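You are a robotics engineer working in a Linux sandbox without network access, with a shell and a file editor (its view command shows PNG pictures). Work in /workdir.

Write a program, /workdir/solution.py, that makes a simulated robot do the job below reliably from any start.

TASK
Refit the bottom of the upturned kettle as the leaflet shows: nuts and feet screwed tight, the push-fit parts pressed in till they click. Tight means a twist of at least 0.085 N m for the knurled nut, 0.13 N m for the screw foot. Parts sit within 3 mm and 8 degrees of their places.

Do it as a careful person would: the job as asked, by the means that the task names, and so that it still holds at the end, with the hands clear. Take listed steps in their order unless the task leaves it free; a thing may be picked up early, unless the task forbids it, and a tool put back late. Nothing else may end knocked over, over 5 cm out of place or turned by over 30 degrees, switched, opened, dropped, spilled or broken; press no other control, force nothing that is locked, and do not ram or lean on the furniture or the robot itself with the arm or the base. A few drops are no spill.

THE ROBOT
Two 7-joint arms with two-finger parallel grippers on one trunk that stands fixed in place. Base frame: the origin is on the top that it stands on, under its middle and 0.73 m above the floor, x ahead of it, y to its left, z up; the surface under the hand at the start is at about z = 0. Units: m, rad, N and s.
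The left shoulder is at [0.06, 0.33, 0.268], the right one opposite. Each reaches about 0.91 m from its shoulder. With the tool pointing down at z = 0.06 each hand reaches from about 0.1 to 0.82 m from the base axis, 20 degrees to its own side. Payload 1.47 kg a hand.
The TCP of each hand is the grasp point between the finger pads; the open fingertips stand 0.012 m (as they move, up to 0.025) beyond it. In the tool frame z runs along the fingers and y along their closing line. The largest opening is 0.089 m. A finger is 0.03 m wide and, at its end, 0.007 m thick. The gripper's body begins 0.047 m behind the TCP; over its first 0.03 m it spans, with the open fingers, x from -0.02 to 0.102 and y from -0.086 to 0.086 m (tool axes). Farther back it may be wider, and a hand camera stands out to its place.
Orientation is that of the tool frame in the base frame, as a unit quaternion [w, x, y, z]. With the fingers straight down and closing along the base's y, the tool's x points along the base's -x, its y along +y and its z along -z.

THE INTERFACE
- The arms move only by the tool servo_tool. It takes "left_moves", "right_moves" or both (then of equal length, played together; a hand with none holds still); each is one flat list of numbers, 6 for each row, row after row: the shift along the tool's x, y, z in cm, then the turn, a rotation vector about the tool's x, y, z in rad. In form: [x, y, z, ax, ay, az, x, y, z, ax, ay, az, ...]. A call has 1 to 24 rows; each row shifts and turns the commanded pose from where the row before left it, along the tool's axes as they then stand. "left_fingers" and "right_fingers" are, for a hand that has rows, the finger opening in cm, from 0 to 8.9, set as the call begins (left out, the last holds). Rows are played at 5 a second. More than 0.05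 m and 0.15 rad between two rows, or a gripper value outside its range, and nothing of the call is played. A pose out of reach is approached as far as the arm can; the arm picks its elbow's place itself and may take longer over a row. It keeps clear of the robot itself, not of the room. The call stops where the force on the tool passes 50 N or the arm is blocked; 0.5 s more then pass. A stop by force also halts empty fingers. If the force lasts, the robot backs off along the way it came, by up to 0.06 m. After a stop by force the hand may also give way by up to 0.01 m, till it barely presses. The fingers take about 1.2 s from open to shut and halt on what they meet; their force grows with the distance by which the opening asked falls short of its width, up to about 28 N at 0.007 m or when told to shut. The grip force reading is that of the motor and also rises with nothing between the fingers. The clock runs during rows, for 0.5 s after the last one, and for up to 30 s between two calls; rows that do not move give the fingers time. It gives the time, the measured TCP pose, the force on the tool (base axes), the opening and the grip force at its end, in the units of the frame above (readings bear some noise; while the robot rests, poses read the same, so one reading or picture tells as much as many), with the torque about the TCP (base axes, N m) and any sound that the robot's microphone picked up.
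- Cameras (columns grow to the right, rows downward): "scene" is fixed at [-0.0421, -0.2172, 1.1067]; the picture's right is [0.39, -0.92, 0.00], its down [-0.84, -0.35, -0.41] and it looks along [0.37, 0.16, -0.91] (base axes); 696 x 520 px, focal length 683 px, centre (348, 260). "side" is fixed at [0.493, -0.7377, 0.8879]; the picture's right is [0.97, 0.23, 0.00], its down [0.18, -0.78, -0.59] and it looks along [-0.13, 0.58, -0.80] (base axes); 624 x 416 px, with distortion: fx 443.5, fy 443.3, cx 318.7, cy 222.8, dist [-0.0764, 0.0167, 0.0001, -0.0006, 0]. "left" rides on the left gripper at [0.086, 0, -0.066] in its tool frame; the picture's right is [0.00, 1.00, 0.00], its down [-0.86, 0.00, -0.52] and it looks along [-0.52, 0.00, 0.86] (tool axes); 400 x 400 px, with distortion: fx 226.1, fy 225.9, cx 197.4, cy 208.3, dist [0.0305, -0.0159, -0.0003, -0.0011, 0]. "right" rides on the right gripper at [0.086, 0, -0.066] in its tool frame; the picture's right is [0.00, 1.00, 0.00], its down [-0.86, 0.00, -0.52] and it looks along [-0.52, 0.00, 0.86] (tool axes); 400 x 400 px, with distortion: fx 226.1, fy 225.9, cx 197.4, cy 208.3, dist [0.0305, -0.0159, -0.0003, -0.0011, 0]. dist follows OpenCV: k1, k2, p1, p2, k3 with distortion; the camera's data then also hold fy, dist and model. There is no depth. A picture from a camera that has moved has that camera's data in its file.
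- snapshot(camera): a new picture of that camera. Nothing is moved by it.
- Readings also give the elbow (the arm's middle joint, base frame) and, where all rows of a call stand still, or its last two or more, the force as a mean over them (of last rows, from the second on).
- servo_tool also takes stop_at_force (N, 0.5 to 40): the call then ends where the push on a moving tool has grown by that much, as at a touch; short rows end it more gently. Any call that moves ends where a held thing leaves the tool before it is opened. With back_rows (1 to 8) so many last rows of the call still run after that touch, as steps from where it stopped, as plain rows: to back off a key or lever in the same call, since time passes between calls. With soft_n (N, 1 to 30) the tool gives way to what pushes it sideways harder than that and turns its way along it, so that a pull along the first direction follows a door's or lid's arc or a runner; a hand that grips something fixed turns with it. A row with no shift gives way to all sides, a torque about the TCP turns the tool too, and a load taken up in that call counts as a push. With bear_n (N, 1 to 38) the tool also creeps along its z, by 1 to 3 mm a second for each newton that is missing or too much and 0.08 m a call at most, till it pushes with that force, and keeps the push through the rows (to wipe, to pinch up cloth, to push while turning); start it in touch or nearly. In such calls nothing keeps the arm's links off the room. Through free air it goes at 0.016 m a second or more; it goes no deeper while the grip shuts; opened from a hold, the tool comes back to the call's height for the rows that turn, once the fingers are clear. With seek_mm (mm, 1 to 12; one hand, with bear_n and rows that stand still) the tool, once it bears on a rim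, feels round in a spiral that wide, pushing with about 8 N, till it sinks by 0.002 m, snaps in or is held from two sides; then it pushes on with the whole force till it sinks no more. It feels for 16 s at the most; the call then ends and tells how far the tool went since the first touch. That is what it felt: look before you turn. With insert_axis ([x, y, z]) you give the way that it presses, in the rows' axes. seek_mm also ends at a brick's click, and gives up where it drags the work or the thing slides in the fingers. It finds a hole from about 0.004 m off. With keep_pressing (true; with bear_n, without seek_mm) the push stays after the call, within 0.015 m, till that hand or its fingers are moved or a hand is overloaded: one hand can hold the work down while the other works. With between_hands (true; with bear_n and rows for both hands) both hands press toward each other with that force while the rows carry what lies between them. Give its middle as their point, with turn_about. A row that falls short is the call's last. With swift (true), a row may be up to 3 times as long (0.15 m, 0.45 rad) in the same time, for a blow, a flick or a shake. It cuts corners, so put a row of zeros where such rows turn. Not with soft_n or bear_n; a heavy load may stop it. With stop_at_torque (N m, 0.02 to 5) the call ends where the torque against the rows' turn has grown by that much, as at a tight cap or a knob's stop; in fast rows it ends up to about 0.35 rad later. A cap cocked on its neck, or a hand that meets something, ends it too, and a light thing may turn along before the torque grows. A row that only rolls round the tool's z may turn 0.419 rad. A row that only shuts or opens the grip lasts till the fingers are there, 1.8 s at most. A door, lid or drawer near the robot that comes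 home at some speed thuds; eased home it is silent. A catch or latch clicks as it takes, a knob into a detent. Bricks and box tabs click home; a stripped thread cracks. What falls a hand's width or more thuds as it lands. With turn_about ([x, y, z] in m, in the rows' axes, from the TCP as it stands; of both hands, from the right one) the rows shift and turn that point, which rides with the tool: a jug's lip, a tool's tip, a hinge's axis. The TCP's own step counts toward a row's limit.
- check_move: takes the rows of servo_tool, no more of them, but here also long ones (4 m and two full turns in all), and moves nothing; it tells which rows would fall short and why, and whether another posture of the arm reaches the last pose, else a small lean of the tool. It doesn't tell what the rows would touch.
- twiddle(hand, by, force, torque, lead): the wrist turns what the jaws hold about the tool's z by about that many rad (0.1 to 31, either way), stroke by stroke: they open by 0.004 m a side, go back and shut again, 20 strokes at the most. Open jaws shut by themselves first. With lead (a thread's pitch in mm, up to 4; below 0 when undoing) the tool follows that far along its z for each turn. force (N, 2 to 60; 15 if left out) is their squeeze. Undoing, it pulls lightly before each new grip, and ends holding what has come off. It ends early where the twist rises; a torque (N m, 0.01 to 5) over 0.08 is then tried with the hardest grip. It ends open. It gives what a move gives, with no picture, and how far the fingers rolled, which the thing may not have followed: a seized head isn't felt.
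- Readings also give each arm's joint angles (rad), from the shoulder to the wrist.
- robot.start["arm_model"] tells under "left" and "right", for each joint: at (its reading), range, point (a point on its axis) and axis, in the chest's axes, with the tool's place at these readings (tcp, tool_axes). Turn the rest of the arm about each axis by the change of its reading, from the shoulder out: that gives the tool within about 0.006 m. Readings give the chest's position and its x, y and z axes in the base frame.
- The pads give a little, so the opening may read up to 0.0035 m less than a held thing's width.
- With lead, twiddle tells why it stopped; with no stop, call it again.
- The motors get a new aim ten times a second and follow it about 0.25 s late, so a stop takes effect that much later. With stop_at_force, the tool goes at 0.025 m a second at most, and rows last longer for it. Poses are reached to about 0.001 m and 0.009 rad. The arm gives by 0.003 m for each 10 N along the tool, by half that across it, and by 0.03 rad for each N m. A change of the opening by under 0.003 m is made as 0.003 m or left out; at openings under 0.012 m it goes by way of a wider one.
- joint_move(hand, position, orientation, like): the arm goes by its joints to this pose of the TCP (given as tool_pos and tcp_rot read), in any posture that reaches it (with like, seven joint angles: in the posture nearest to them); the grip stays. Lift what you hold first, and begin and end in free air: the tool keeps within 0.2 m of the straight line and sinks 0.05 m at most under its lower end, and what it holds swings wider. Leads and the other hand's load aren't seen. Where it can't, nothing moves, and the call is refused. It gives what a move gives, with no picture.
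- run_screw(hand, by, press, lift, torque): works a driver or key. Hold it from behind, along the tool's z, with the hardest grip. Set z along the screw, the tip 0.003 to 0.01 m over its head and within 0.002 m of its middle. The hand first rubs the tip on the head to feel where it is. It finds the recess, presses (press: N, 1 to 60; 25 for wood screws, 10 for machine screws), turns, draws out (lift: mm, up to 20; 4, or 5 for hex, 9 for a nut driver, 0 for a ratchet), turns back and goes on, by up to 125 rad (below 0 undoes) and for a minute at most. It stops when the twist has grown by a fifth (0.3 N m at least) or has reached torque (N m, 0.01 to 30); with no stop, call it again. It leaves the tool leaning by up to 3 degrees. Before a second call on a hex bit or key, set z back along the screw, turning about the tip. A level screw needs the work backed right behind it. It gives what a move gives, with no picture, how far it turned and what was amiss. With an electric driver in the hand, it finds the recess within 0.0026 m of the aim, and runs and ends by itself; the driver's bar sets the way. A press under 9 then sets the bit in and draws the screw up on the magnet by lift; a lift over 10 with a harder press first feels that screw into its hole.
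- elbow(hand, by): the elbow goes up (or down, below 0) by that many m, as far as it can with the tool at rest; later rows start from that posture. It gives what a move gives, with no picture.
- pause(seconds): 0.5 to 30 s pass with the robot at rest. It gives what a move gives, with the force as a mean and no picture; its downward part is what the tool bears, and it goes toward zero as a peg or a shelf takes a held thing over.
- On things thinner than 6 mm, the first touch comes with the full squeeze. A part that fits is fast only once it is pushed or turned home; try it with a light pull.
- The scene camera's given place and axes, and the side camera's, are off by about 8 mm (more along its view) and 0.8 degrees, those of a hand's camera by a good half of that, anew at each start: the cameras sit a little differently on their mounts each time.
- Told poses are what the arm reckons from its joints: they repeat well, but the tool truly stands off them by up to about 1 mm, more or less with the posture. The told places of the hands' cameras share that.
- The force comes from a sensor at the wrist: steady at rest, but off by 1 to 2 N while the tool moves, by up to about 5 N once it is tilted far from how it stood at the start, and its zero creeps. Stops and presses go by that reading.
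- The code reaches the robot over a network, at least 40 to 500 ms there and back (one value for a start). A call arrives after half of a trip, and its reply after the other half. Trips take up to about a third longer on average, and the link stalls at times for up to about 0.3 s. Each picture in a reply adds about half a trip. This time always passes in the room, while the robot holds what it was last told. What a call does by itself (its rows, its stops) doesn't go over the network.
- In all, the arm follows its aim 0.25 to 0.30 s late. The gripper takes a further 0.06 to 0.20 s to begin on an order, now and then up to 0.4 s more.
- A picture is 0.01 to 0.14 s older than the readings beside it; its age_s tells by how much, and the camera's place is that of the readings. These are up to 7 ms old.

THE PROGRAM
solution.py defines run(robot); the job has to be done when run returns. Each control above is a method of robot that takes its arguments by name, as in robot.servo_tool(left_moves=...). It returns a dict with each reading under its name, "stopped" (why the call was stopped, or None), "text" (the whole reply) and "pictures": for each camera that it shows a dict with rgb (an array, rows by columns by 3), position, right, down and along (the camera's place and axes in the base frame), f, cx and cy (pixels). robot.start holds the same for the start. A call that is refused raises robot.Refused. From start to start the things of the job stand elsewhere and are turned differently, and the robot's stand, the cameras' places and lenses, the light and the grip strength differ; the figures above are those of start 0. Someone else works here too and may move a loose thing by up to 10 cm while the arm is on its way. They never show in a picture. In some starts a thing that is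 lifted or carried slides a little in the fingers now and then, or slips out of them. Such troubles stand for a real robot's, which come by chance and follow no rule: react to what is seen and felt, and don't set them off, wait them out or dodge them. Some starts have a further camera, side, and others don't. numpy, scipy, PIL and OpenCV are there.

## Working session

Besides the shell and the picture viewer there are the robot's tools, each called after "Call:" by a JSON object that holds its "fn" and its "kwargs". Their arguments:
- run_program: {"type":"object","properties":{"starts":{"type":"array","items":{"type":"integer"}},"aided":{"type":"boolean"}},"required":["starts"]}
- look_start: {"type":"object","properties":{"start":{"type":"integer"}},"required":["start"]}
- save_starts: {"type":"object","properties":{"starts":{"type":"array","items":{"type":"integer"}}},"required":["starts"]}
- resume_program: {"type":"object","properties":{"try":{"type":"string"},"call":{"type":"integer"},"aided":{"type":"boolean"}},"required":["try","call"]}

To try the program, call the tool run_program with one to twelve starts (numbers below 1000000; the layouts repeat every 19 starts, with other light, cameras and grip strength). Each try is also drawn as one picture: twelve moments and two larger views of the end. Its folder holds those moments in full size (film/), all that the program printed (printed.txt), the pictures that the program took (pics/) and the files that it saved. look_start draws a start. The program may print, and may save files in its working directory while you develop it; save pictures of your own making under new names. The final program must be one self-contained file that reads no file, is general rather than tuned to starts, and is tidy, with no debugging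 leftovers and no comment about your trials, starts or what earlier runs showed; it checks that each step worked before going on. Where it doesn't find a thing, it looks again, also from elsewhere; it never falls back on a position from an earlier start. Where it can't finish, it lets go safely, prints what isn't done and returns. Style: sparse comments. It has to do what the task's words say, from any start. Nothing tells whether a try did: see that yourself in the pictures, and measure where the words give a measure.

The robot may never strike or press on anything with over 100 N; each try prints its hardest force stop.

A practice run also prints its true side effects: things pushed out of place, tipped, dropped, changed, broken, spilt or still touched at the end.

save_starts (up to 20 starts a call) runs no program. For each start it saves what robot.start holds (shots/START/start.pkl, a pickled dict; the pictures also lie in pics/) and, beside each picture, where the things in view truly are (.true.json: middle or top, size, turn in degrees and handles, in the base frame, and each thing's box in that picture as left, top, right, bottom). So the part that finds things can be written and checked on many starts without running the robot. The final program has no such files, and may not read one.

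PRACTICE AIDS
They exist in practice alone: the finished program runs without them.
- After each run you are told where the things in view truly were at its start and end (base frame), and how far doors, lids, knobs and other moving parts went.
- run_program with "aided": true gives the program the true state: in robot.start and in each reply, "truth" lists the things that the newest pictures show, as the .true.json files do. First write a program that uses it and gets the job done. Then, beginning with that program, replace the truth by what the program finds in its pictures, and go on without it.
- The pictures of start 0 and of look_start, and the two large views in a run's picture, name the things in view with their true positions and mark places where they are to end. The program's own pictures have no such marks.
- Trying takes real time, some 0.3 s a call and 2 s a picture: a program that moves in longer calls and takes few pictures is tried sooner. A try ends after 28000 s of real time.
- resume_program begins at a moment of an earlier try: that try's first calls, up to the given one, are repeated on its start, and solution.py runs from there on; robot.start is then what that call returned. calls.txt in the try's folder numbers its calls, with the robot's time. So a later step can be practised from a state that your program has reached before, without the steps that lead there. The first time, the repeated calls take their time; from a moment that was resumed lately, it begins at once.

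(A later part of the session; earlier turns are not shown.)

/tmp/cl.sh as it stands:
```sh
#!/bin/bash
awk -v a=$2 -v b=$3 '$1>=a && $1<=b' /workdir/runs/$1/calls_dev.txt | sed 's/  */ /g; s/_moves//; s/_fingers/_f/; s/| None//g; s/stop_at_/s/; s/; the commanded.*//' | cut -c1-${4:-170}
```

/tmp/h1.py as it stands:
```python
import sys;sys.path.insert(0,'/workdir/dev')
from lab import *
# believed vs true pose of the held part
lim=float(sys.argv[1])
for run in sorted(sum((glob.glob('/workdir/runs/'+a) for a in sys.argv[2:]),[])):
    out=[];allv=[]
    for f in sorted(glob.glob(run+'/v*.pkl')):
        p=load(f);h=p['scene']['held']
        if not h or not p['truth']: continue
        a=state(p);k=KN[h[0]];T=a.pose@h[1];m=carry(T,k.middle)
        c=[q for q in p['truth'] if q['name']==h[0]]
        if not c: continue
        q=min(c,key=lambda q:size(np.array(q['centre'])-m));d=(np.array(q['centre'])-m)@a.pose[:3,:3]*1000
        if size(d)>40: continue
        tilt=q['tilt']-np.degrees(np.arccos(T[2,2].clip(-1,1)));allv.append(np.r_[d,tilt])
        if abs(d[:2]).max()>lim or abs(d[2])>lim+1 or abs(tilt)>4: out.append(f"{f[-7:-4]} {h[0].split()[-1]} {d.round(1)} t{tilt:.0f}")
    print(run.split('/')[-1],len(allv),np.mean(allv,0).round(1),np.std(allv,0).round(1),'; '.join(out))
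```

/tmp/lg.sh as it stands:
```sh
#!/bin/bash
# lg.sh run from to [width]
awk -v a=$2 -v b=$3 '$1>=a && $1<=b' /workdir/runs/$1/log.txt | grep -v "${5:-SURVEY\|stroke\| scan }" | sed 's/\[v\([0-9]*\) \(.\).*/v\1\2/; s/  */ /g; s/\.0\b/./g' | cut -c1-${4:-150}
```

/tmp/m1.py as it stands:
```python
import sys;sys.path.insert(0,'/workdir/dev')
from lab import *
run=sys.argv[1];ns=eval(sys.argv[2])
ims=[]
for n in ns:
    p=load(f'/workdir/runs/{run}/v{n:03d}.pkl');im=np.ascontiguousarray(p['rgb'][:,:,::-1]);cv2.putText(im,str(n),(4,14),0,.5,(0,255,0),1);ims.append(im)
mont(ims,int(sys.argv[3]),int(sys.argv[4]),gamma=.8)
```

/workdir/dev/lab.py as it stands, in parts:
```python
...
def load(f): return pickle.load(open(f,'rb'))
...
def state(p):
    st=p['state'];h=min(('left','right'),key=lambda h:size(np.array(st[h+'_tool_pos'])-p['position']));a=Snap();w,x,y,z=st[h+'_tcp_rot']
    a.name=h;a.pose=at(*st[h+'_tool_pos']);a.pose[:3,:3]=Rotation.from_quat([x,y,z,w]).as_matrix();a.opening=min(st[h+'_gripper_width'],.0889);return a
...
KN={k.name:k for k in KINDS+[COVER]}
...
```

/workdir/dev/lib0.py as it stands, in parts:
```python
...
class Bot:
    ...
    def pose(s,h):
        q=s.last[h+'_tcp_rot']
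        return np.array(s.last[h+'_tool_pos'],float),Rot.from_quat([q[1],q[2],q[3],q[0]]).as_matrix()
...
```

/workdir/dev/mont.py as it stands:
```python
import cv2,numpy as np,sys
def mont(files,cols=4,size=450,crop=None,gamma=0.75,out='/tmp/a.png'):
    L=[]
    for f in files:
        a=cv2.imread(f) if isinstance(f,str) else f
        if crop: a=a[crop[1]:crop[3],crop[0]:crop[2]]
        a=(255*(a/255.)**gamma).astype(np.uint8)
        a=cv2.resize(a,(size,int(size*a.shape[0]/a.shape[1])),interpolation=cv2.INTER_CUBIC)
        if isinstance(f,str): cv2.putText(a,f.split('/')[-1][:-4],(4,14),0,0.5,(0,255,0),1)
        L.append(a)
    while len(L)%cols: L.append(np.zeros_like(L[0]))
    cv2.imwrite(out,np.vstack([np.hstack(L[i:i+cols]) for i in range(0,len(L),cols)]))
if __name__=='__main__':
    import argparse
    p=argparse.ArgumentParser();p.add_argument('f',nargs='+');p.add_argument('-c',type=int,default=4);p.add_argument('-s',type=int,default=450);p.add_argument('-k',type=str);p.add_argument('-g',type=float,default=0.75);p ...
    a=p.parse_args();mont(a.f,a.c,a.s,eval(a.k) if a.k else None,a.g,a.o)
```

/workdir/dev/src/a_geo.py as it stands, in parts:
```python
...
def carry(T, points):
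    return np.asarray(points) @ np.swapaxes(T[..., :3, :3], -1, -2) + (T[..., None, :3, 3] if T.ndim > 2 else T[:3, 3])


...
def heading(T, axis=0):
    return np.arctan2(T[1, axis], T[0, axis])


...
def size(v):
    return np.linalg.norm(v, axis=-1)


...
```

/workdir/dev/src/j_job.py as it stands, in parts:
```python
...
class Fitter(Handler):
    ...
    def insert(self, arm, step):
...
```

```bash
cd /workdir; python /tmp/h1.py 0 '03[34]_*' 2>&1 | tr ';' '\n' | grep -i 'light\|start' | cut -c1-110 | grep 'light' | head -70 | paste - - | sed 's/  */ /g' | cut -c1-150; cat runs/034_start7/printed.txt | tail -30 | cut -c1-200
```

```text
 062 light [-1.8 -0.4 0.7] t1	 063 light [-1.5 0.4 0.5] t1
 066 light [ 0.5 -0.2 0.6] t0	 067 light [ 0.1 -0.9 0.4] t1
 069 light [-0.5 -0.6 -0.8] t0	 070 light [-0.1 0.3 -0.9] t-0
 071 light [-0.5 -0.6 -1.1] t-0	 106 light [0.5 0.2 0.1] t0
 107 light [0.9 0.7 0.4] t0	 110 light [-0.1 -0.2 -0.1] t1
 111 light [0.9 0.4 1.4] t1	 113 light [-0.6 0.3 -0.8] t2
 114 light [-1. -0.2 0.8] t1	 115 light [-0.2 -0.1 0.8] t1
 078 light [ 0.1 -0.2 0.1] t1	 079 light [-0.3 0.1 -0.2] t1
 081 light [-0.1 0.7 -0.7] t2	 082 light [-0.3 0.5 -1.1] t2
 083 light [ 0.4 0.4 -0.8] t1	 058 light [-0.8 0.5 0.3] t0
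 059 light [-1.4 -0.3 0.5] t1	 061 light [0.7 0.5 1. ] t1
 062 light [0.1 0.3 0.3] t3	 064 light [-0.7 0.1 -0.8] t0
 065 light [-0.8 -0.1 -0.8] t-0	 066 light [-0.4 -0.2 -1.3] t-0
 065 light [-0.1 -0.3 -0. ] t0	 066 light [-0.4 -0.3 -0. ] t1
 068 light [-0.7 -0.3 -0.7] t0	 069 light [ 0.6 -0.1 -1.2] t-0
 071 light [ 0.1 0.4 -0.7] t-0	 072 light [ 0.5 -0.3 -1. ] t-0
 073 light [ 0.3 -0.3 -1.2] t-0	 057 light [-0.9 0.8 -0. ] t1
 058 light [-0.3 0.5 0.4] t0	 060 light [ 0.3 -0.1 0.4] t0
 061 light [-0.5 -0.1 0.6] t1	 063 light [-1.1 -0.9 -0.6] t0
 064 light [-0.1 -1.2 -0.8] t-0	 065 light [-0.6 -1.1 -0.7] t-0
 071 light [ 0. -0.2 0.7] t13	 072 light [ 0.1 -0.1 1.3] t13
 074 light [0. 0.1 0. ] t-0	 075 light [-0.9 0.6 -0.2] t1
 077 light [-0.8 0.4 -0.7] t0	 078 light [-1.3 -0. -0.3] t-0
 079 light [-1.6 -0.2 -0.6] t-0	 080 light [-0.6 0.3 -0.3] t6
 082 light [-0.7 0.3 -0.8] t-0	 083 light [-0.2 0.2 -0.8] t-0
 084 light [-0.9 0.1 -0.9] t-0	 085 light [-0.4 -0.2 -0.7] t4
 087 light [ 1. -0.2 -0.7] t1	 088 light [ 1. -0.6 -0.9] t1
 089 light [ 1.1 -0.3 -0.7] t1	 090 light [ 1.6 0.4 -0.4] t2
 092 light [-0.3 -0.1 -0.7] t0	 093 light [ 0.6 -0.3 -0.7] t-0
 094 light [ 0.5 0.2 -1. ] t-0	 095 light [-0.8 -0. -0.7] t9
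 097 light [-0.4 0.2 -0.8] t1	 098 light [-1. -0.1 -1.1] t-0
 099 light [-0.9 0.5 -0.7] t1	 100 light [-0.1 -0.3 -0.6] t2
 102 light [-0.3 0.2 -0.7] t0	 103 light [-0.1 -0.5 -1. ] t-0
 104 light [-0.4 -0.6 -0.8] t-0	 105 light [-0.4 -0.2 -0.3] t4
 066 light [ 0. -0.2 0. ] t1	
Stopped: the pilot light does not go onto its seat
Not done: pilot light, kettle control, knurled nut, knurled nut, coupler seal, switch arm, bottom cover, screw foot, screw foot, screw foot, switch paddle, vent cap
sim 1227 real 1815 cpu 122 seeks 18
  759.4  484 TROUBLE the pilot light does not go onto its seat
  849.1  520 TROUBLE the pilot light does not go onto its seat
  933.8  557 TROUBLE the pilot light does not go onto its seat
 1026.2  595 TROUBLE the pilot light does not go onto its seat
```

```bash
cd /workdir; cat dev/lab.py | head -70; python - <<'E'
import sys;sys.path.insert(0,'/workdir/dev')
from lab import *
p=load('/workdir/runs/034_start7/v079.pkl')
for q in p['truth']:
    if 'kettle' in q['name'] or 'pilot' in q['name']: print(q)
print(p['scene']['kettle'][:3,3], np.degrees(heading(p['scene']['kettle'])))
E
```

```text
import os;os.environ.setdefault('OMP_NUM_THREADS','1');os.environ.setdefault('OPENBLAS_NUM_THREADS','1')
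import glob,pickle,time,sys,json
for _f in sorted(glob.glob('/workdir/dev/src/*.py')): exec(compile(open(_f).read(),_f,'exec'))
sys.path.insert(0,'/workdir/dev')
from mont import mont
def load(f): return pickle.load(open(f,'rb'))
CAL0=dict(zip(('left','right'),load('/workdir/dev/cal0.pkl')))
class Snap: pass
def state(p):
    st=p['state'];h=min(('left','right'),key=lambda h:size(np.array(st[h+'_tool_pos'])-p['position']));a=Snap();w,x,y,z=st[h+'_tcp_rot']
    a.name=h;a.pose=at(*st[h+'_tool_pos']);a.pose[:3,:3]=Rotation.from_quat([x,y,z,w]).as_matrix();a.opening=min(st[h+'_gripper_width'],.0889);return a
def view0(f,cal=CAL0):
    p=load(f);a=state(p);v=View(p,cal[a.name],hand_solids(a));v.arm=a;return v
def draw(v,items,zoom=3,crop=None,centre=None):
    im=cv2.resize(np.uint8(v.rgb[:,:,::-1]),None,fx=zoom,fy=zoom,interpolation=cv2.INTER_CUBIC);allp=[]
    for k,(pose,body) in enumerate(items):
        uv=v.project(carry(pose,shown_edges(v,body,pose,[o for j,o in enumerate(items) if j!=k])[0]));allp.append(uv)
        for u in uv: cv2.circle(im,tuple(int(a*16) for a in (u+.5)*zoom-.5),13,[(0,255,0),(0,255,255),(255,0,255)][k%3],-1,cv2.LINE_AA,4)
    if crop:
        if centre is None: centre=(allp[0].min(0)+allp[0].max(0))/2 if len(allp[0]) else (200,200)
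        c=np.clip(centre,crop/2,400-crop/2).astype(int)-crop//2; im=im[c[1]*zoom:(c[1]+crop)*zoom,c[0]*zoom:(c[0]+crop)*zoom]
    return im
KET=at(0.40485,-0.12038,0.1547,-np.pi/2)
def show(T): return f'{(T[:3,3]*1000).round(2)} yaw {heading(T)/DEG:.2f}'
STARTS=list(range(19))+[19,22,27,1008,5003]
def sviews(i):
    s=load(f'/workdir/shots/{i}/start.pkl');out=[]
    for h in('left','right'):
        p=dict(s['pictures'][h]);p['state']=s;a=state(p);v=View(p,screens=hand_solids(a));v.arm=a;out.append(v)
    return out
def rview(run,n,lens=None):
    p=load(f'/workdir/runs/{run}/v{n:03d}.pkl');h=p['hand'];st=p['state']
    class R: pass
    r=R();r.start=dict(st);r.start['arm_model']=ARM_MODEL(run)
    b=Scene(r);arm=b.arms[h=='right'];arm.lens=p['lens'] if lens is None else lens[h]
    v=b.view(arm,p);v.truth=p['truth'];v.body=b;return v
def ARM_MODEL(run):
    return load('/workdir/shots/0/start.pkl')['arm_model']
RUNS=[f'032_start{i}' for i in (3,4,5,7,8,10,12,14,15,16,17,18)]
def scene_of(run): return load(f'/workdir/runs/{run}/scene.pkl')
def nviews(run): return len(glob.glob(f'/workdir/runs/{run}/v*.pkl'))
def sv(run,n,sc=None):
    sc=sc or scene_of(run);v=rview(run,n,sc['lens']);b=v.body
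    b.kettle,b.leaflet,b.walls,b.room=sc['kettle'],sc['leaflet'],sc['walls'],sc['room'];return v
def note(*a): print(*a) if os.environ.get('V') else None
def called(*a): pass
def keep(*a): pass
KN={k.name:k for k in KINDS+[COVER]}
np.set_printoptions(precision=3,suppress=True,linewidth=170)
def replay(run,n):
    """A Fitter as it stood at picture n, and that view."""
    p=load(f'/workdir/runs/{run}/v{n:03d}.pkl');sc=p['scene']
    class R: pass
    r=R();r.start=dict(p['state']);r.start['arm_model']=ARM_MODEL(run)
    f=f'/workdir/runs/{run}/model.pkl'
    if os.path.exists(f): r.start['arm_model']=load(f)
    b=Fitter(r);b.kettle,b.leaflet,b.walls,b.room,b.bare=sc['kettle'],sc['leaflet'],sc['walls'],sc['room'],sc['bare']
    b.fitted=STEPS[:sc['fitted']];b.loose=[Thing(KN[k],T,t) for k,T,t in sc['loose']]
    for a,q in zip(b.arms,sc['parking']): a.lens=sc['lens'][a.name];a.parking=q
    arm=b.arms[p['hand']=='right']
    if sc['held']: t=Thing(KN[sc['held'][0]],sc['held'][1],1);t.width=sc['held'][2];arm.hold(t)
    v=b.view(arm,p);v.truth=p['truth'];return b,v
def tdesc(t): return f"{t.kind.name} {(t.middle*1000).round()} z{t.pose[2,:3].round(0)} {t.trust:.2f}"
{'name': 'kettle control', 'centre': [0.442, 0.149, 0.015], 'size': [0.028, 0.086, 0.029], 'yaw': -2.0, 'tilt': 0, 'foot_top_z': [0.0, 0.029]}
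{'name': 'pilot light', 'centre': [0.424, -0.15, 0.185], 'size': [0.012, 0.012, 0.024], 'yaw': -99.0, 'tilt': 0, 'foot_top_z': [0.173, 0.197]}
[ 0.404 -0.119  0.155] -89.60632943080489
```

```bash
cd /workdir; cat dev/src/e_see.py
```

```text
# ---------------------------------------------------------------- matching shapes to pictures

def hand_solids(arm):
    gap, tip = arm.opening / 2 / MM, fingertip(arm.opening) / MM
    prisms = []
    for s in (-1, 1):
        prisms += [slab(31, 7.5, tip - 14, tip, 0, s * (gap + 3.8)), slab(32, 15, tip - 42, tip - 11, 0, s * (gap + 7.6)),
                   slab(36, 34, -50, tip - 32, 0, s * (gap + 19)), slab(40, 50, -75, -25, 0, s * (gap + 25))]
    return [(arm.pose, shape(*prisms, slab(76, 100, -60, -47)))]


class View:
    """A picture with its camera; lens corrects the told place of the camera."""

    def __init__(self, picture, lens=np.eye(4), screens=()):
        self.told = at(*picture["position"])
        self.told[:3, :3] = Rotation.from_matrix(np.array([picture["right"], picture["down"], picture["along"]]).T).as_matrix()
        self.pose = self.told @ lens
        self.focus = np.array([picture["f"], picture.get("fy", picture["f"])])
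        self.centre = np.array([picture["cx"], picture["cy"]])
        self.dist = np.array(picture.get("dist", np.zeros(5)), float)
        self.screens = list(screens)
        self.rgb = picture["rgb"].astype(np.float32)
        self.limits = np.array(self.rgb.shape[1::-1])
        self.soft = cv2.GaussianBlur(np.sqrt(self.rgb + 12) * 20, (0, 0), 0.7)
        self.slopes = np.dstack([cv2.Sobel(self.soft, cv2.CV_32F, 1 - k, k, scale=1 / 8) for k in (0, 1)])

    def pixels(self, local):
        z = np.maximum(local[..., 2], 1e-3)
        x, y = local[..., 0] / z, local[..., 1] / z
        k1, k2, p1, p2, k3 = self.dist
        r = np.minimum(x * x + y * y, 2.0)
        g = 1 + r * (k1 + r * (k2 + r * k3))
        return np.stack([x * g + 2 * p1 * x * y + p2 * (r + 2 * x * x), y * g + p1 * (r + 2 * y * y) + 2 * p2 * x * y], -1) * self.focus + self.centre

    def project(self, points):
        return self.pixels(carry(inv(self.pose), points))

    def holds(self, pixels, border=4):
        return ((pixels > border) & (pixels < self.limits - 1 - border)).all(-1)

    def rays(self, pixels):
        K = np.array([[self.focus[0], 0, self.centre[0]], [0, self.focus[1], self.centre[1]], [0, 0, 1]])
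        flat = cv2.undistortPoints(np.array(pixels, float).reshape(-1, 1, 2), K, self.dist)[:, 0]
        rays = np.c_[flat, np.ones(len(flat))] @ self.pose[:3, :3].T
        return rays / size(rays)[:, None]

    def on_level(self, pixels, z):
        rays = self.rays(pixels)
        return self.pose[:3, 3] + rays * (z - self.pose[2, 3]) / np.minimum(rays[:, 2:], -0.05)

    def shadow(self, solids, margin=0):
        """The pixels that solids cover."""
        mask = np.zeros(self.rgb.shape[:2], np.uint8)
        for pose, body in solids:
            back = inv(self.pose) @ pose
            for prism in body[body[:, 7] == 0]:
                rim = outline(prism, min(max(prism[2:4]) / 4, 0.02))[0]
                heights = np.linspace(*prism[5:7], 2 + int((prism[6] - prism[5]) / 0.02))
                local = carry(back, np.vstack([np.c_[rim, np.full(len(rim), z)] for z in heights]))
                local = local[local[:, 2] > 0.3 * size(local)]
                if len(local) > 2:
                    cv2.fillConvexPoly(mask, cv2.convexHull(np.int32(16 * self.pixels(local))), 1, shift=4)
        return cv2.dilate(mask, np.ones((2 * margin + 1,) * 2, np.uint8)) > 0

    def sees(self, points, solids=()):
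        eye = self.pose[:3, 3]
        seen = self.holds(self.project(points))
        for pose, body in [*self.screens, *solids]:
            back = inv(pose)
            seen[seen] = ~blocked(body, carry(back, points[seen]), carry(back, eye))
        return seen


def blocked(body, points, eye):
    """Whether a shape stands between points and the eye."""
    way = eye - points
    way /= size(way)[:, None]
    low, high = bounds(body)
    with np.errstate(divide="ignore", invalid="ignore"):
        a, b = (low - points) / way, (high - points) / way
    t, end = np.maximum(np.minimum(a, b).max(1), 0.7 * MM), np.maximum(a, b).min(1)
    hit = np.zeros(len(points), bool)
    for _ in range(40):
        live = np.flatnonzero((t < end) & ~hit)
        if not len(live):
            break
        d = depth(body, points[live] + way[live] * t[live, None])
        hit[live] = d < -0.05 * MM
        t[live] += np.maximum(d, 0.7 * MM)
    return hit


def sample(image, pixels, how=cv2.INTER_LINEAR):
    flat = pixels.reshape(-1, 2).astype(np.float32)
    count = len(flat)
    grid = np.resize(flat, (count // 1000 + 1, min(count + 1, 1000), 2)) if count else np.zeros((1, 1, 2), np.float32)
    out = cv2.remap(image, grid, None, how, borderMode=cv2.BORDER_REPLICATE)
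    return out.reshape((-1,) + image.shape[2:])[:count].reshape(pixels.shape[:-1] + image.shape[2:])


def outline(prism, spacing):
    x, y, hx, hy, r = prism[:5]
    points, normals = [], []
    for i, corner in enumerate(np.array([(1, 1), (-1, 1), (-1, -1), (1, -1)]) * (hx - r, hy - r)):
        count = max(int(round(r * np.pi / 2 / spacing)), 3 if hx == hy == r else 0)
        angle = (i + (np.arange(count) + 0.5) / max(count, 1)) * np.pi / 2
        out = np.c_[np.cos(angle), np.sin(angle)]
        side = np.round([np.cos((i + 1) * np.pi / 2), np.sin((i + 1) * np.pi / 2)])
        run = corner * (2 * np.abs(side) - 2)
        count = int(np.ceil(size(run) / spacing))
        points += [corner + out * r, corner + side * r + run * ((np.arange(count) + 0.5) / max(count, 1))[:, None]]
        normals += [out, np.tile(side, (count, 1))]
    return np.vstack(points) + (x, y), np.vstack(normals)


def edges(body, eye, spacing):
    """Points and directions of the rims and flanks of a shape that show from the eye."""
    points, along = [], []
    for prism in body:
        x, y, hx, hy, r, z0, z1, cut = prism
        step = spacing * (1 + min(hx, hy) / 0.04)
        rim, out = outline(prism, step)
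        for z in {z0, z1, *([h for h in body[body[:, 7] == 0, 5:7].ravel() if z0 < h < z1] if cut else [])}:
            points.append(np.c_[rim, np.full(len(rim), z)])
            along.append(np.c_[-out[:, 1], out[:, 0], np.zeros(len(rim))])
        corners = np.array([(x + a * (hx - r), y + b * (hy - r)) for a in (-1, 1) for b in (-1, 1)]) - eye[:2]
        if cut or size(corners).min() <= r:
            continue
        middle = np.arctan2(y - eye[1], x - eye[0])
        angle, half = wrap(np.arctan2(corners[:, 1], corners[:, 0]) - middle), np.arcsin(r / size(corners))
        heights = np.arange(z0 + step / 2, z1, step)
        for s in (-1, 1):
            j = np.argmax(s * angle + half)
            a = middle + angle[j] + s * half[j]
            flank = eye[:2] + size(corners[j]) * np.cos(half[j]) * np.array([np.cos(a), np.sin(a)])
            points.append(np.c_[np.tile(flank, (len(heights), 1)), heights])
            along.append(np.tile(UP, (len(heights), 1)))
    points, along = np.vstack(points), np.vstack(along)
    keep = np.abs(depth(body, points)) < 0.06 * MM
    keep[keep] = ~blocked(body, points[keep], eye)
    return points[keep], along[keep]


def shown_edges(view, body, pose, others=()):
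    eye = carry(inv(pose), view.pose[:3, 3])
    points, along = edges(body, eye, 2.2 * size(eye) / view.focus[0])
    seen = view.sees(carry(pose, points), others)
    return points[seen], along[seen]


def across(view, pose, points, along):
    """Pixels of edge points and the directions across the edges there."""
    pixels = view.project(carry(pose, points))
    run = view.project(carry(pose, points + along * 1e-4)) - pixels
    return pixels, run[..., ::-1] * (1, -1) / (size(run)[..., None] + 1e-9)


def edge_scores(view, poses, points, along):
    """How well the edges of a shape show in the picture, from 0 to 1, for each pose."""
    if not len(points):
        return np.zeros(len(poses))
    pixels, normals = across(view, poses, points, along)
    slopes = np.stack([sample(view.slopes[..., k:k + 3], pixels) for k in (0, 3)], -1)
    strong = size((slopes * normals[..., None, :]).sum(-1))
    wrong = size((slopes * normals[..., None, ::-1] * (1, -1)).sum(-1))
    net = np.maximum(strong - wrong, 0) * view.holds(pixels)
    return (net / (net + 8)).mean(-1)


def nearest_edges(view, pixels, normals, reach):
    steps = np.arange(-reach - 1, reach + 1.01, 0.5)
    line = pixels[:, None] + normals[:, None] * steps[:, None]
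    side = normals[:, None, ::-1] * (1, -1)
    profile = sum(sample(view.soft, line + k * side, cv2.INTER_CUBIC) for k in (-1, 0, 1)) / 3
    slope, steps = size(profile[:, 2:] - profile[:, :-2]), steps[1:-1]
    peaks = slope[:, 1:-1] * ((slope[:, 1:-1] >= slope[:, 2:]) & (slope[:, 1:-1] >= slope[:, :-2]))
    i, j = np.arange(len(pixels)), (peaks * np.exp(-1.4 * (steps[1:-1] / reach) ** 2)).argmax(1) + 1
    a, b, c = slope[i, j - 1], slope[i, j], slope[i, j + 1]
    offset = steps[j] + 0.25 * np.clip((a - c) / np.minimum(a - 2 * b + c, -1e-6), -1, 1)
    return offset, np.clip((peaks[i, j - 1] - 2.5) / 18, 0, 1)


def nudged(pose, step):
    """Shifts a pose and turns it about its own origin, both along the base's axes."""
    out = spin(*step[3:]) @ pose
    out[:3, 3] = pose[:3, 3] + step[:3]
    return out


FLAT = np.array([(1, 0, 0, 0, 0, 0), (0, 1, 0, 0, 0, 0), (0, 0, 0, 0, 0, 1)], float)


def refine(views, body, pose, freedom=FLAT, others=(), reaches=(3, 2, 1.5, 1.5), lens=None):
    """Fits a pose to the edges in pictures. Returns it, the share of edges that agree, and the lens if one is fitted too."""
    scale = np.where(size(freedom[:, :3]) > 0.5, 1e-4, 1e-4 / size(np.subtract(*bounds(body))) * 2)
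    agree = 0.0
    for count, reach in enumerate(reaches):
        if count % 2 == 0:
            shown = [shown_edges(view, body, pose, others) for view in views]
        rows, errors, weights = [], [], []
        for view, (points, along) in zip(views, shown):
            pixels, normals = across(view, pose, points, along)
            offset, weight = nearest_edges(view, pixels, normals, reach)
            tried = [inv(view.pose) @ nudged(pose, step) for step in freedom * scale[:, None]]
            if lens is not None:
                tried += [inv(view.pose @ frame(step[:3], step[3:])) @ pose for step in LENS_STEPS]
            rows.append(((view.pixels(carry(np.array(tried), points)) - pixels) * normals).sum(-1).T)
            errors.append(offset)
            weights.append(weight)
        J, error, weight = np.vstack(rows), np.concatenate(errors), np.concatenate(weights)
        if len(error) < 8:
            return pose, 0.0, lens
        step = np.zeros(J.shape[1])
        for width in (reach / 2, reach / 3, 0.5, 0.4):
            left = error - J @ step
            w = weight / (1 + (left / width) ** 2)
            step = np.linalg.solve(J.T @ (J * w[:, None]) + 2e-3 * np.eye(len(step)), J.T @ (w * error))
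        agree = np.mean((np.abs(error - J @ step) < 0.8) * np.minimum(3 * weight, 1))
        pose = nudged(pose, (step[:len(scale)] * scale) @ freedom)
        if lens is not None:
            change = step[len(scale):] @ LENS_STEPS
            lens = lens @ frame(change[:3], change[3:])
            for view in views:
                view.pose = view.told @ lens
    return pose, agree, lens


LENS_STEPS = np.diag([1e-4] * 3 + [5e-4] * 3)


def stepped(pose, steps):
    poses = np.tile(pose, (len(steps), 1, 1))
    poses[:, :3, :3] = Rotation.from_rotvec(steps[:, 3:]).as_matrix() @ pose[:3, :3]
    poses[:, :3, 3] += steps[:, :3]
    return poses


def search(views, body, pose, steps, others=(), every=1):
    """The best of the poses that lie these steps away."""
    poses = stepped(pose, steps)
    scores = sum(edge_scores(view, poses, *(a[::every] for a in shown_edges(view, body, pose, others))) for view in views)
    return poses[scores.argmax()]


def grid(freedom, *spans):
    """All steps of (extent, spacing) along each freedom."""
    ranges = [np.arange(-round(extent / step), round(extent / step) + 1) * step for extent, step in spans]
    return np.array(list(itertools.product(*ranges))) @ freedom[:len(spans)]
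```

```bash
cd /workdir; cat > /tmp/h2.py <<'E'
import sys;sys.path.insert(0,'/workdir/dev')
from lab import *
# changes of the held part in the hand between pictures of one hold
for run in sorted(sum((glob.glob('/workdir/runs/'+a) for a in sys.argv[2:]),[])):
    out=[];prev=None;n=0
    for f in sorted(glob.glob(run+'/v*.pkl')):
        p=load(f);h=p['scene']['held']
        if not h or not p['truth']: prev=None; continue
        a=state(p);k=KN[h[0]];T=a.pose@h[1];m=carry(T,k.middle)
        c=[q for q in p['truth'] if q['name']==h[0]]
        if not c: continue
        q=min(c,key=lambda q:size(np.array(q['centre'])-m));d=(np.array(q['centre'])-m)@a.pose[:3,:3]*1000
        if size(d)>40: continue
        tilt=q['tilt']-np.degrees(np.arccos(T[2,2].clip(-1,1)))
        if prev is not None:
            n+=1
            if size(d-prev[0])>float(sys.argv[1]) or abs(tilt-prev[1])>3: out.append(f"{f[-7:-4]} {h[0].split()[-1]} {(d-prev[0]).round(1)} t{tilt-prev[1]:.0f}")
        prev=d,tilt
    print(run.split('/')[-1],n,'; '.join(out))
E
python /tmp/h2.py 1.9 '03[34]_*'; /tmp/cl.sh 034_start8 612 630 200; grep -n "left the tool" runs/033_start1/log.txt | head -3
```

```text
033_start0 27 
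033_start1 41 
033_start6 42 055 link [-0.   0.7  2.3] t1; 116 arm [ 0.2 -0.1  2.2] t2
034_start14 44 136 paddle [-1.9 -0.5 -0.3] t-0
034_start17 28 
034_start18 3 
034_start3 43 047 link [-1.6  1.   0.5] t-0
034_start7 36 080 light [1.  0.6 0.3] t6; 085 light [ 0.5 -0.3  0.1] t4; 095 light [-1.3 -0.3  0.2] t9; 105 light [-0.1  0.3  0.4] t4
034_start8 17 
 613.2 403 servo l p [618. 127.3 53.3] w 34.5 g 0.0 F [ 0.4 -0.6 -0.6] M [0.1 0.07 0.02] {'left': 2}  
 615.7 404 servo l p [618. 128.1 28.3] w 34.5 g 0.1 F [ 0.3 -0.6 -0.2] M [0.1 0.06 0.01] {'sforce': 5, 'left': 5}  
 616.8 405 servo l p [617.4 127.9 28.4] w 34.5 g 0.0 F [ 0.4 -0.6 -0.1] M [0.1 0.08 0.01] {'left': 2}  
 617.9 406 servo l p [617.5 127. 28.3] w 34.5 g 0.0 F [ 0.4 -0.7 -0.3] M [0.11 0.06 0.02] {'left': 2}  
 619.3 407 servo l p [617.6 127.1 28.3] w 24.1 g 28.1 F [ 0.3 -0.6 0. ] M [0.11 0.05 0.02] {'left': 1, 'left_f': 0.0}  
 620.5 408 pause l p [617.6 127.1 28.3] w 24.1 g 28.0 F [ 0.3 -0.7 0. ] M [0.12 0.04 0.02] {'seconds': 0.5}  
 622.0 410 servo l p [617.1 127.9 78.2] w 24.1 g 27.7 F [ 0.4 -0.8 -0.3] M [0.13 0.08 0.02] {'left': 3}  
 625.6 411 joint l p [566.3 78.5 92.9] w 0.0 g 22.4 F [ 0.4 -0.7 -0.1] M [0.12 0.08 0.01] {} | stopped (left hand): the held thing left the tool
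 626.7 412 servo l p [566.1 78.2 92.7] w 12.0 g 0.1 F [ 0.4 -0.6 -0.2] M [0.11 0.08 0.02] {'left': 1, 'left_f': 1.2}  
123:  337.3  185 STOPPED stopped in row 3 (left hand): the held thing left the tool; the commanded pose is now the measured one
```

```bash
cd /workdir; /tmp/lg.sh 034_start8 625 935 210 'SURVEY\|stroke' | cut -c1-200 | head -90
```

```text
 625.6 411 STOPPED stopped (left hand): the held thing left the tool; the commanded pose is now the measured one
 625.6 411 TROUBLE stopped (left hand): the held thing left the tool; the commanded pose is now the measured one
 625.6 411 TROUBLE the pilot light slipped out
 626.7 412 STEP pilot light
 632.2 415 v067l
 632.2 415 scan []
 637. 418 v068l
 637. 418 scan [('pilot light', [404., 59., 6.], 0.19), ('knurled nut', [506., 37., 5.], 0.73)]
 641.8 422 v069l
 641.8 422 scan [('switch arm', [295., 167., 5.], 0.47)]
 646.3 426 v070l
 646.3 426 scan []
 650.7 430 v071l
 650.7 430 scan []
 655.9 433 v072l
 655.9 433 scan [('switch arm', [294., 168., 5.], 0.49)]
 660.5 436 v073l
 660.5 436 scan [('pilot light', [404., 59., 6.], 0.08)]
 665.5 440 v074l
 665.5 440 scan [('switch arm', [295., 168., 5.], 0.52)]
 669.7 444 v075l
 669.7 444 scan []
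 674. 448 v076l
 674. 448 scan []
 679.9 451 v077l
 679.9 451 scan []
 684.7 454 v078l
 684.7 454 scan [('pilot light', [404., 60., 6.], 0.14)]
 690. 458 v079l
 690. 458 scan []
 694.2 462 v080l
 694.2 462 scan []
 698.7 466 v081l
 698.7 466 scan []
 703.9 469 v082l
 703.9 469 scan [('pilot light', [405., 59., 6.], 0.14)]
 709. 473 v083l
 709. 473 scan []
 713.5 477 v084l
 713.5 477 scan []
 717.9 481 v085l
 717.9 481 scan []
 722.9 484 v086l
 722.9 484 scan [('kettle control', [347., 249., 14.], 0.2)]
 726.6 487 v087l
 726.6 487 scan [('pilot light', [404., 59., 6.], 0.14)]
 731.6 491 v088l
 731.6 491 scan []
 736.2 495 v089l
 736.2 495 scan []
 740.5 499 v090l
 740.5 499 scan []
 745.7 502 v091l
 745.7 502 scan [('pilot light', [404., 59., 6.], 0.08)]
 750.8 506 v092l
 750.8 506 scan [('switch arm', [295., 168., 5.], 0.52)]
 755.1 510 v093l
 755.1 510 scan []
 759.4 514 v094l
 759.4 514 scan []
 764.1 517 v095l
 764.1 517 scan [('pilot light', [405., 59., 6.], 0.11)]
 768.9 521 v096l
 768.9 521 scan [('switch arm', [295., 168., 5.], 0.53)]
 773.2 525 v097l
 773.2 525 scan []
 773.2 525 TROUBLE the pilot light does not come right
 773.2 525 STEP pilot light
 777.4 529 v098l
 777.4 529 scan []
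 782.5 532 v099l
 782.5 532 scan [('pilot light', [405., 59., 6.], 0.15)]
 787.7 536 v100l
 787.7 536 scan []
 792.1 540 v101l
 792.1 540 scan []
 796.7 544 v102l
 796.7 544 scan []
 801.6 547 v103l
 801.6 547 scan [('pilot light', [404., 60., 6.], 0.11)]
 806.2 551 v104l
 806.2 551 scan []
 810.8 555 v105l
 810.8 555 scan []
 815.1 559 v106l
 815.1 559 scan []
 820.6 562 v107l
 820.6 562 scan [('kettle control', [319., 270., 15.], 0.46), ('switch arm', [294., 167., 5.], 0.57), ('pilot light', [404., 59., 6.], 0.15)]
 825.6 566 v108l
 825.6 566 scan []
```

```bash
cd /workdir; python /tmp/m1.py 034_start8 "[67,68,69,70,71,72,73,78]" 4 330
```

```text
(no output)
```

View /tmp/a.png

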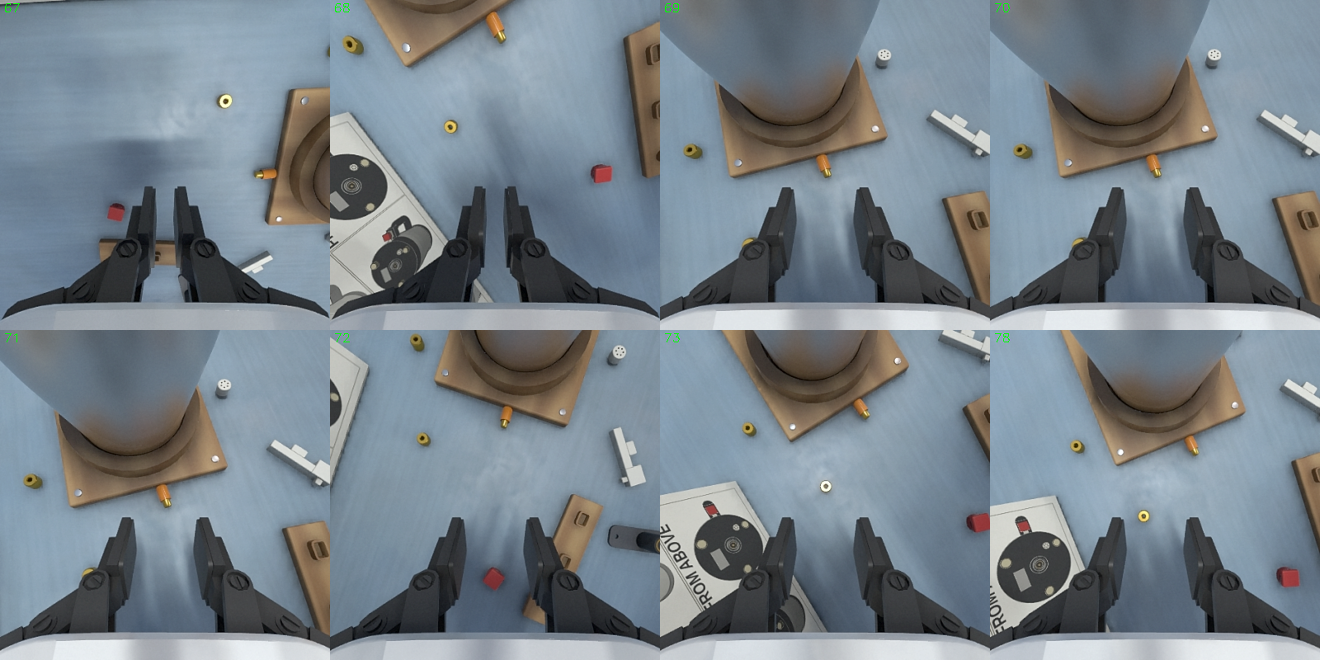

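```bash
cd /workdir; cat dev/src/g_spot.py
```

```text
# ---------------------------------------------------------------- finding the parts

# Each paint against the table's colour: hue and its spread (degrees), strength and its spread (logarithmic).
PAINTS = {"white": (44, 9, 0.19, 0.3), "beige": (53, 7, 0.3, 0.22), "brass": (68, 9, 0.9, 0.45), "amber": (53, 6, 1.1, 0.3),
          "rubber": (40, 6, 0.78, 0.25), "brown": (27, 8, 0.58, 0.35), "red": (7, 10, 1.05, 0.45), "green": (155, 22, 0.42, 0.5),
          "blue": (-114, 22, 0.5, 0.5), "wood": (45, 6, 0.6, 0.25), "dark": (25, 40, 0.14, 0.5)}
TINT_MIX = np.float32([[1, 0, 1 / 12], [-1, 1, 1 / 12], [0, -1, 1 / 12]])


class Thing:
    def __init__(self, kind, pose, trust):
        self.kind, self.pose, self.trust = kind, pose, trust
        self.rivals, self.evidence = [], []
        self.propped = self.doubtful = self.measured = self.expected = False
        self.shifts = self.misses = 0
        self.width = None

    @property
    def middle(self):
        return carry(self.pose, self.kind.middle)

    @property
    def solid(self):
        return self.pose, self.kind.body

    @property
    def weight(self):
        return self.trust * max(self.kind.extent) ** 0.4

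    @property
    def upright(self):
        return self.pose[2, 2] > 0.97

    def filling(self):
        """Points that fill the thing."""
        low, high = bounds(self.kind.body)
        points = np.stack(np.meshgrid(*np.linspace(low, high, 11).T), -1).reshape(-1, 3)
        return carry(self.pose, points[depth(self.kind.body, points) < 0.2 * MM])


def tints(view, clear):
    """How each pixel's colour (two numbers) and lightness differ from the table round it."""
    logs = np.log(cv2.GaussianBlur(view.rgb, (0, 0), 0.8) + 8) @ TINT_MIX
    small, clear = cv2.resize(logs, None, fx=0.25, fy=0.25, interpolation=cv2.INTER_AREA), clear[2::4, 2::4]
    usual = np.median(small[clear], 0)
    plain = clear & (size((small - usual)[..., :2]) < 0.15)
    filled = small[tuple(ndimage.distance_transform_edt(~plain, return_distances=False, return_indices=True))]
    table = (cv2.medianBlur(np.uint8(np.clip((filled - usual) * 300 + 128, 0, 255)), 29) - 128.0) / 300 + usual
    for _ in range(2):
        weight = np.float32(clear & (size(small - table) < 0.05))[..., None] * np.ones(3)
        table = (cv2.GaussianBlur(small * weight, (0, 0), 3) + 0.03 * table) / (cv2.GaussianBlur(weight, (0, 0), 3) + 0.03)
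    return logs - cv2.resize(np.float32(table), logs.shape[1::-1])


class Evidence:
    """For each pixel and paint a vote, from -1 (bare table) to 1."""

    def __init__(self, view, clear):
        self.view, self.clear = view, clear
        tint = tints(view, clear)
        colour = size(tint[..., :2])
        strength = np.hypot(colour, np.minimum(tint[..., 2], 0) * 0.5 * (colour < 0.25))
        peak = np.maximum(cv2.dilate(strength, np.ones((4, 4), np.uint8)), 0.13)
        peak = np.where(strength > 0.25, np.minimum(peak, 1.6 * strength), peak)
        self.filled = np.clip((strength / peak - 0.52) * 6, -1, 1) * clear
        hue = np.degrees(np.arctan2(tint[..., 1], tint[..., 0]))
        self.votes = {}
        for paint, (own, spread, strong, leeway) in PAINTS.items():
            miss = (wrap(hue - own, 360) / spread) ** 2 + (np.log(peak / strong) / leeway) ** 2
            if paint in ("white", "beige", "dark"):
                miss += (np.maximum(tint[..., 2] + 0.04 if paint == "dark" else -tint[..., 2] - 0.06, 0) / 0.04) ** 2
            self.votes[paint] = np.float32(np.minimum(self.filled, 0) + np.maximum(self.filled, 0) * np.exp(-miss / 2))

    def stamps(self, kind, poses):
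        """For each pose: the corner of a patch of the picture, and which prism shows in each of its pixels."""
        eyes = carry(np.linalg.inv(poses), self.view.pose[None, :3, 3])[:, 0]
        rims = []
        for prism in kind.body:
            rim = outline(prism, max(prism[2:4]) / 2.5)[0]
            rims.append(self.view.project(carry(poses, np.vstack([np.c_[rim, np.full(len(rim), np.clip(z, 0, kind.extent[2]))] for z in prism[5:7]]))))
        every = np.concatenate(rims, 1)
        centres = np.c_[kind.body[:, :2], kind.body[:, 5:7].mean(1)]
        for i, eye in enumerate(eyes):
            corner = np.floor(every[i].min(0)).astype(int) - 5
            stamp = np.zeros(np.minimum(every[i].max(0) - corner + 6, 900).astype(int)[::-1], np.uint8)
            for j in np.argsort(-size(centres - eye)):
                if not kind.body[j, 7]:
                    cv2.fillConvexPoly(stamp, cv2.convexHull(np.int32(16 * shrunk(rims[j][i] - corner))), int(j) + 1, shift=4)
            if kind is SEAL:
                ends = [cv2.fillConvexPoly(0 * stamp, np.int32(16 * (end - corner)), 1, shift=4) for end in np.split(rims[1][i], 2)]
                stamp[ends[0] & ends[1] > 0] = 0
            yield corner, stamp

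    def rate(self, kind, corner, stamp, reach=0):
        """The votes for a stamp at each shift within reach."""
        wide = np.array(stamp.shape[::-1]) + 2 * reach
        total = 0
        for paint in set(kind.paints):
            own = np.float32([0] + [paint == other for other in kind.paints])[stamp]
            total = total + cv2.matchTemplate(patch(self.votes[paint], corner - reach, wide), own, cv2.TM_CCORR)
        return total

    def candidates(self, kind, pixel, area):
        """The best pose for each way of resting that fits a patch of the kind's paint."""
        for rest, period in kind.rests:
            origin = self.view.on_level(pixel, carry(rest, kind.middle)[2])[0] * (1, 1, 0)
            spacing = np.clip(0.005 / size(kind.extent[:2]) * 2, 0.08, 0.3)
            poses = np.array([at(*origin, yaw) @ rest for yaw in np.linspace(0, period, int(period / spacing) + 1, endpoint=False)])
            best = (0,)
            for pose, (corner, stamp) in zip(poses, self.stamps(kind, poses)):
                covers = np.count_nonzero(stamp)
                if not 0.12 * covers < area < 4 * covers:
                    break
                reach = int(2 + 0.5 * np.sqrt(covers))
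                _, score, _, shift = cv2.minMaxLoc(self.rate(kind, corner, stamp, reach))
                if score > best[0]:
                    best = score, pose, corner, np.array(shift) - reach, stamp
            if best[0]:
                score, pose, corner, shift, stamp = best
                middle = carry(pose, kind.middle)
                pose = moved(pose, self.view.on_level(self.view.project(middle) + shift, middle[2])[0] - middle)
                yield score * (1 if rest is kind.rests[0][0] else 0.94), kind, pose, corner + shift, stamp

    def quality(self, kind, corner, stamp):
        """Votes inside count for a thing; its paint running on round it, and pixels not seen, count against it."""
        wide, inside = stamp.shape[::-1], np.uint8(stamp > 0)
        near = cv2.dilate(inside, np.ones((9, 9), np.uint8)) > 0
        ring = near & ~cv2.dilate(inside, np.ones((3, 3), np.uint8)).astype(bool)
        spill = np.maximum(patch(self.votes[kind.paint], corner, wide)[ring], 0).mean()
        hidden = 1 - patch(np.float32(self.clear), corner, wide)[near].mean()
        return self.rate(kind, corner, stamp)[0, 0] / inside.sum() - 2 * spill - 0.5 * hidden

    def things(self, sought=None):
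        """What the picture shows; of a sought kind also what is faint and far off."""
        found, tried, whole = [], set(), copy.deepcopy(self.votes)
        for _ in range(2):
            options = []
            for paint, votes in self.votes.items():
                _, _, stats, centres = cv2.connectedComponentsWithStats(cv2.morphologyEx(np.uint8(votes > 0.35), cv2.MORPH_CLOSE, np.ones((3, 3))))
                for area, pixel in zip(stats[1:, 4], centres[1:]):
                    if area > 14 and (paint, *pixel) not in tried:
                        tried.add((paint, *pixel))
                        options += [option for kind in KINDS if kind.paint == paint for option in self.candidates(kind, pixel, area)]
            for score, kind, pose, corner, stamp in sorted(options, key=lambda option: -option[0]):
                quality = self.quality(kind, corner, stamp)
                if quality > (0.1 if kind is sought and apart(pose, self.view.pose) > 0.21 else 0.25):
                    thing = Thing(kind, pose, quality)
                    thing.rivals = [Thing(other, T, votes / score) for votes, other, T, _, _ in options
                                    if score >= votes > 0.6 * score and size(carry(T, other.middle) - thing.middle) < 0.012]
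                    found.append(thing)
                    self.forget(corner, stamp, kind)
        self.votes = whole
        return found

    def forget(self, corner, stamp, kind):
        shift = np.float32([[1, 0, corner[0]], [0, 1, corner[1]]])
        taken = cv2.warpAffine(cv2.dilate(stamp, np.ones((3, 3), np.uint8)), shift, tuple(self.view.limits), flags=cv2.INTER_NEAREST) > 0
        own = np.max([self.votes[paint] for paint in kind.paints], 0)
        for votes in self.votes.values():
            votes[taken & (votes < own + 0.7)] = 0


def shrunk(corners):
    """Takes off the half pixel that drawing a polygon adds."""
    out = corners - corners.mean(0)
    return corners - 0.5 * out / (size(out)[:, None] + 1e-6)


def patch(image, corner, wide):
    """A part of an image, with zeros where it lies outside."""
    return cv2.warpAffine(image, np.float32([[1, 0, -corner[0]], [0, 1, -corner[1]]]), tuple(int(w) for w in wide), flags=cv2.INTER_NEAREST)


def centred(kind):
    """A kind's shape with its origin in the middle."""
    return kind.body - np.r_[kind.middle[:2], 0, 0, 0, kind.middle[2], kind.middle[2], 0]


def edge_score(views, body, pose, others=()):
    return np.mean([edge_scores(view, pose[None], *shown_edges(view, body, pose, others))[0] for view in views])


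def sharpen(views, kind, pose, span=0.003):
    """Fits a part that rests on a level to the edges in pictures."""
    body, pose = centred(kind), pose @ at(*kind.middle)
    turns = bool(kind.period > 0 or abs(pose[2, 2]) < 0.9)
    swing = min(0.008 / size(kind.extent[:2]), 0.3)
    pose = search(views, body, pose, grid(FLAT, (span, 0.00075), (span, 0.00075), (swing * turns, swing / 3)), every=1 + (kind is COVER) * 3)
    return refine(views, body, pose, FLAT[:2 + turns], reaches=(2, 1.5, 1.5, 1.2))[0] @ at(*-kind.middle)


def sharpen_propped(views, kind, pose):
    """The same for a part that may lean or lie on something."""
    body, pose = centred(kind), pose @ at(*kind.middle)
    sight = views[-1].pose[:3, 3] - pose[:3, 3]
    axis = np.cross(UP, pose[:3, 2 if abs(pose[2, 2]) < 0.7 else 0])
    free = np.vstack([np.r_[sight / sight[2], 0, 0, 0], np.r_[0, 0, 0, axis], FLAT])
    fits = []
    for step in grid(free, (0.006, 0.003), (0.5, 0.25)) + free[0] * 0.006:
        T = search(views, body, nudged(pose, step), grid(FLAT, (0.002, 0.001), (0.002, 0.001), (0.2, 0.1)), every=2)
        fits.append((edge_score(views, body, T), T))
    pose = max(fits, key=lambda fit: fit[0])[1]
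    return refine(views, body, pose, np.vstack([FLAT, np.r_[UP, 0, 0, 0], free[1]]), reaches=(2, 1.5, 1.5, 1.2))[0] @ at(*-kind.middle)


def decide(thing):
    """Settles by edges and colours in close pictures which of its rivals a thing is."""
    views = [evidence.view for evidence in thing.evidence]
    rated = []
    for rival in thing.rivals:
        pose = (sharpen_propped if thing.propped and len(views) > 1 else sharpen)(views, rival.kind, rival.pose)
        votes = sum(evidence.rate(rival.kind, *next(evidence.stamps(rival.kind, pose[None])))[0, 0] for evidence in thing.evidence)
        rated.append((edge_score(views, rival.kind.body, pose) + 0.12 * rival.expected, votes, rival.kind, pose))
    most = max(1, *[votes for _, votes, _, _ in rated])
    rated = sorted([(sharp + 0.6 * votes / most, kind, pose) for sharp, votes, kind, pose in rated], key=lambda option: -option[0])
    note("decide", len(views), thing.propped, [(round(float(s), 2), k.name, T[2, :3].round(1).tolist()) for s, k, T in rated[:4]])  # DEV
    _, thing.kind, thing.pose = rated[0]
    close = len(rated) > 1 and rated[1][0] > rated[0][0] - 0.05
    thing.doubtful = len(views) < 2 and (close or thing.propped)
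    thing.expected = not thing.doubtful
    if len(views) > 1 and not thing.propped:
        thing.pose = sharpen(views[-1:], thing.kind, thing.pose, 0.0015)
```

```bash
cd /workdir; cat /tmp/q1.py; python /tmp/q1.py "[('034_start8',69,'pilot light'),('034_start8',72,'pilot light'),('034_start8',68,'pilot light')]"
```

```text
import sys;sys.path.insert(0,'/workdir/dev')
from lab import *
ims=[]
for run,n,kind in eval(sys.argv[1]):
    b,v=replay(run,n);clear=b.table_mask(v);ev=Evidence(v,clear);k=KN[kind]
    print(run,n,[tdesc(t) for t in ev.things()])
    votes=ev.votes[k.paint]
    _,_,stats,centres=cv2.connectedComponentsWithStats(cv2.morphologyEx(np.uint8(votes>0.35),cv2.MORPH_CLOSE,np.ones((3,3))))
    for area,px in zip(stats[1:,4],centres[1:]):
        print(' blob',area,px.round(),[(round(s),T[2,:3].round(0),round(float(ev.quality(k,c,st)),2)) for s,_,T,c,st in ev.candidates(k,px,area)])
    ims+=[np.uint8(v.rgb[:,:,::-1]*(.5+.5*clear[...,None])),np.uint8(np.dstack([ev.filled,votes,ev.votes['brass']])*127+128)]
mont(ims,4,400,gamma=.8)
034_start8 69 ['switch arm [295. 167.   5.] z[0. 1. 0.] 0.61', 'knurled nut [460. -71.   5.] z[0. 0. 1.] 0.63', 'vent cap [253.  53.   7.] z[0. 0. 1.] 0.62']
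 blob 97 [199. 202.] [(83, array([0., 0., 1.]), 0.19), (128, array([0., 1., 0.]), 0.19)]
 blob 27 [375. 259.] []
 blob 32 [388. 260.] []
 blob 23 [379. 273.] []
034_start8 72 ['kettle control [319. 270.  15.] z[0. 0. 1.] 0.37', 'switch arm [294. 168.   5.] z[0. 1. 0.] 0.71', 'switch paddle [505. 228.   6.] z[0. 0. 1.] 0.90', 'vent cap [252.  53.   7.] z[0. 0. 1.] 0.64', 'knurled nut [459. -70.   5.] z[0. 0. 1.] 0.62', 'knurled nut [506.  37.   5.] z[0. 0. 1.] 0.64']
 blob 1 [104.  11.] []
 blob 44 [212. 107.] [(46, array([0., 0., 1.]), -0.03), (88, array([0., 1., 0.]), 0.08)]
 blob 71 [310. 231.] [(50, array([0., 0., 1.]), 0.03), (54, array([0., 1., 0.]), 0.02)]
 blob 2 [297. 230.] []
034_start8 68 ['switch paddle [506. 229.   6.] z[0. 0. 1.] 0.82', 'knurled nut [459. -70.   5.] z[0. 0. 1.] 0.64', 'knurled nut [506.  37.   5.] z[0. 0. 1.] 0.82']
 blob 166 [202.  34.] [(134, array([0., 0., 1.]), 0.18), (208, array([0., 1., 0.]), 0.22)]
 blob 33 [385.  65.] []
 blob 27 [398. 187.] []
```

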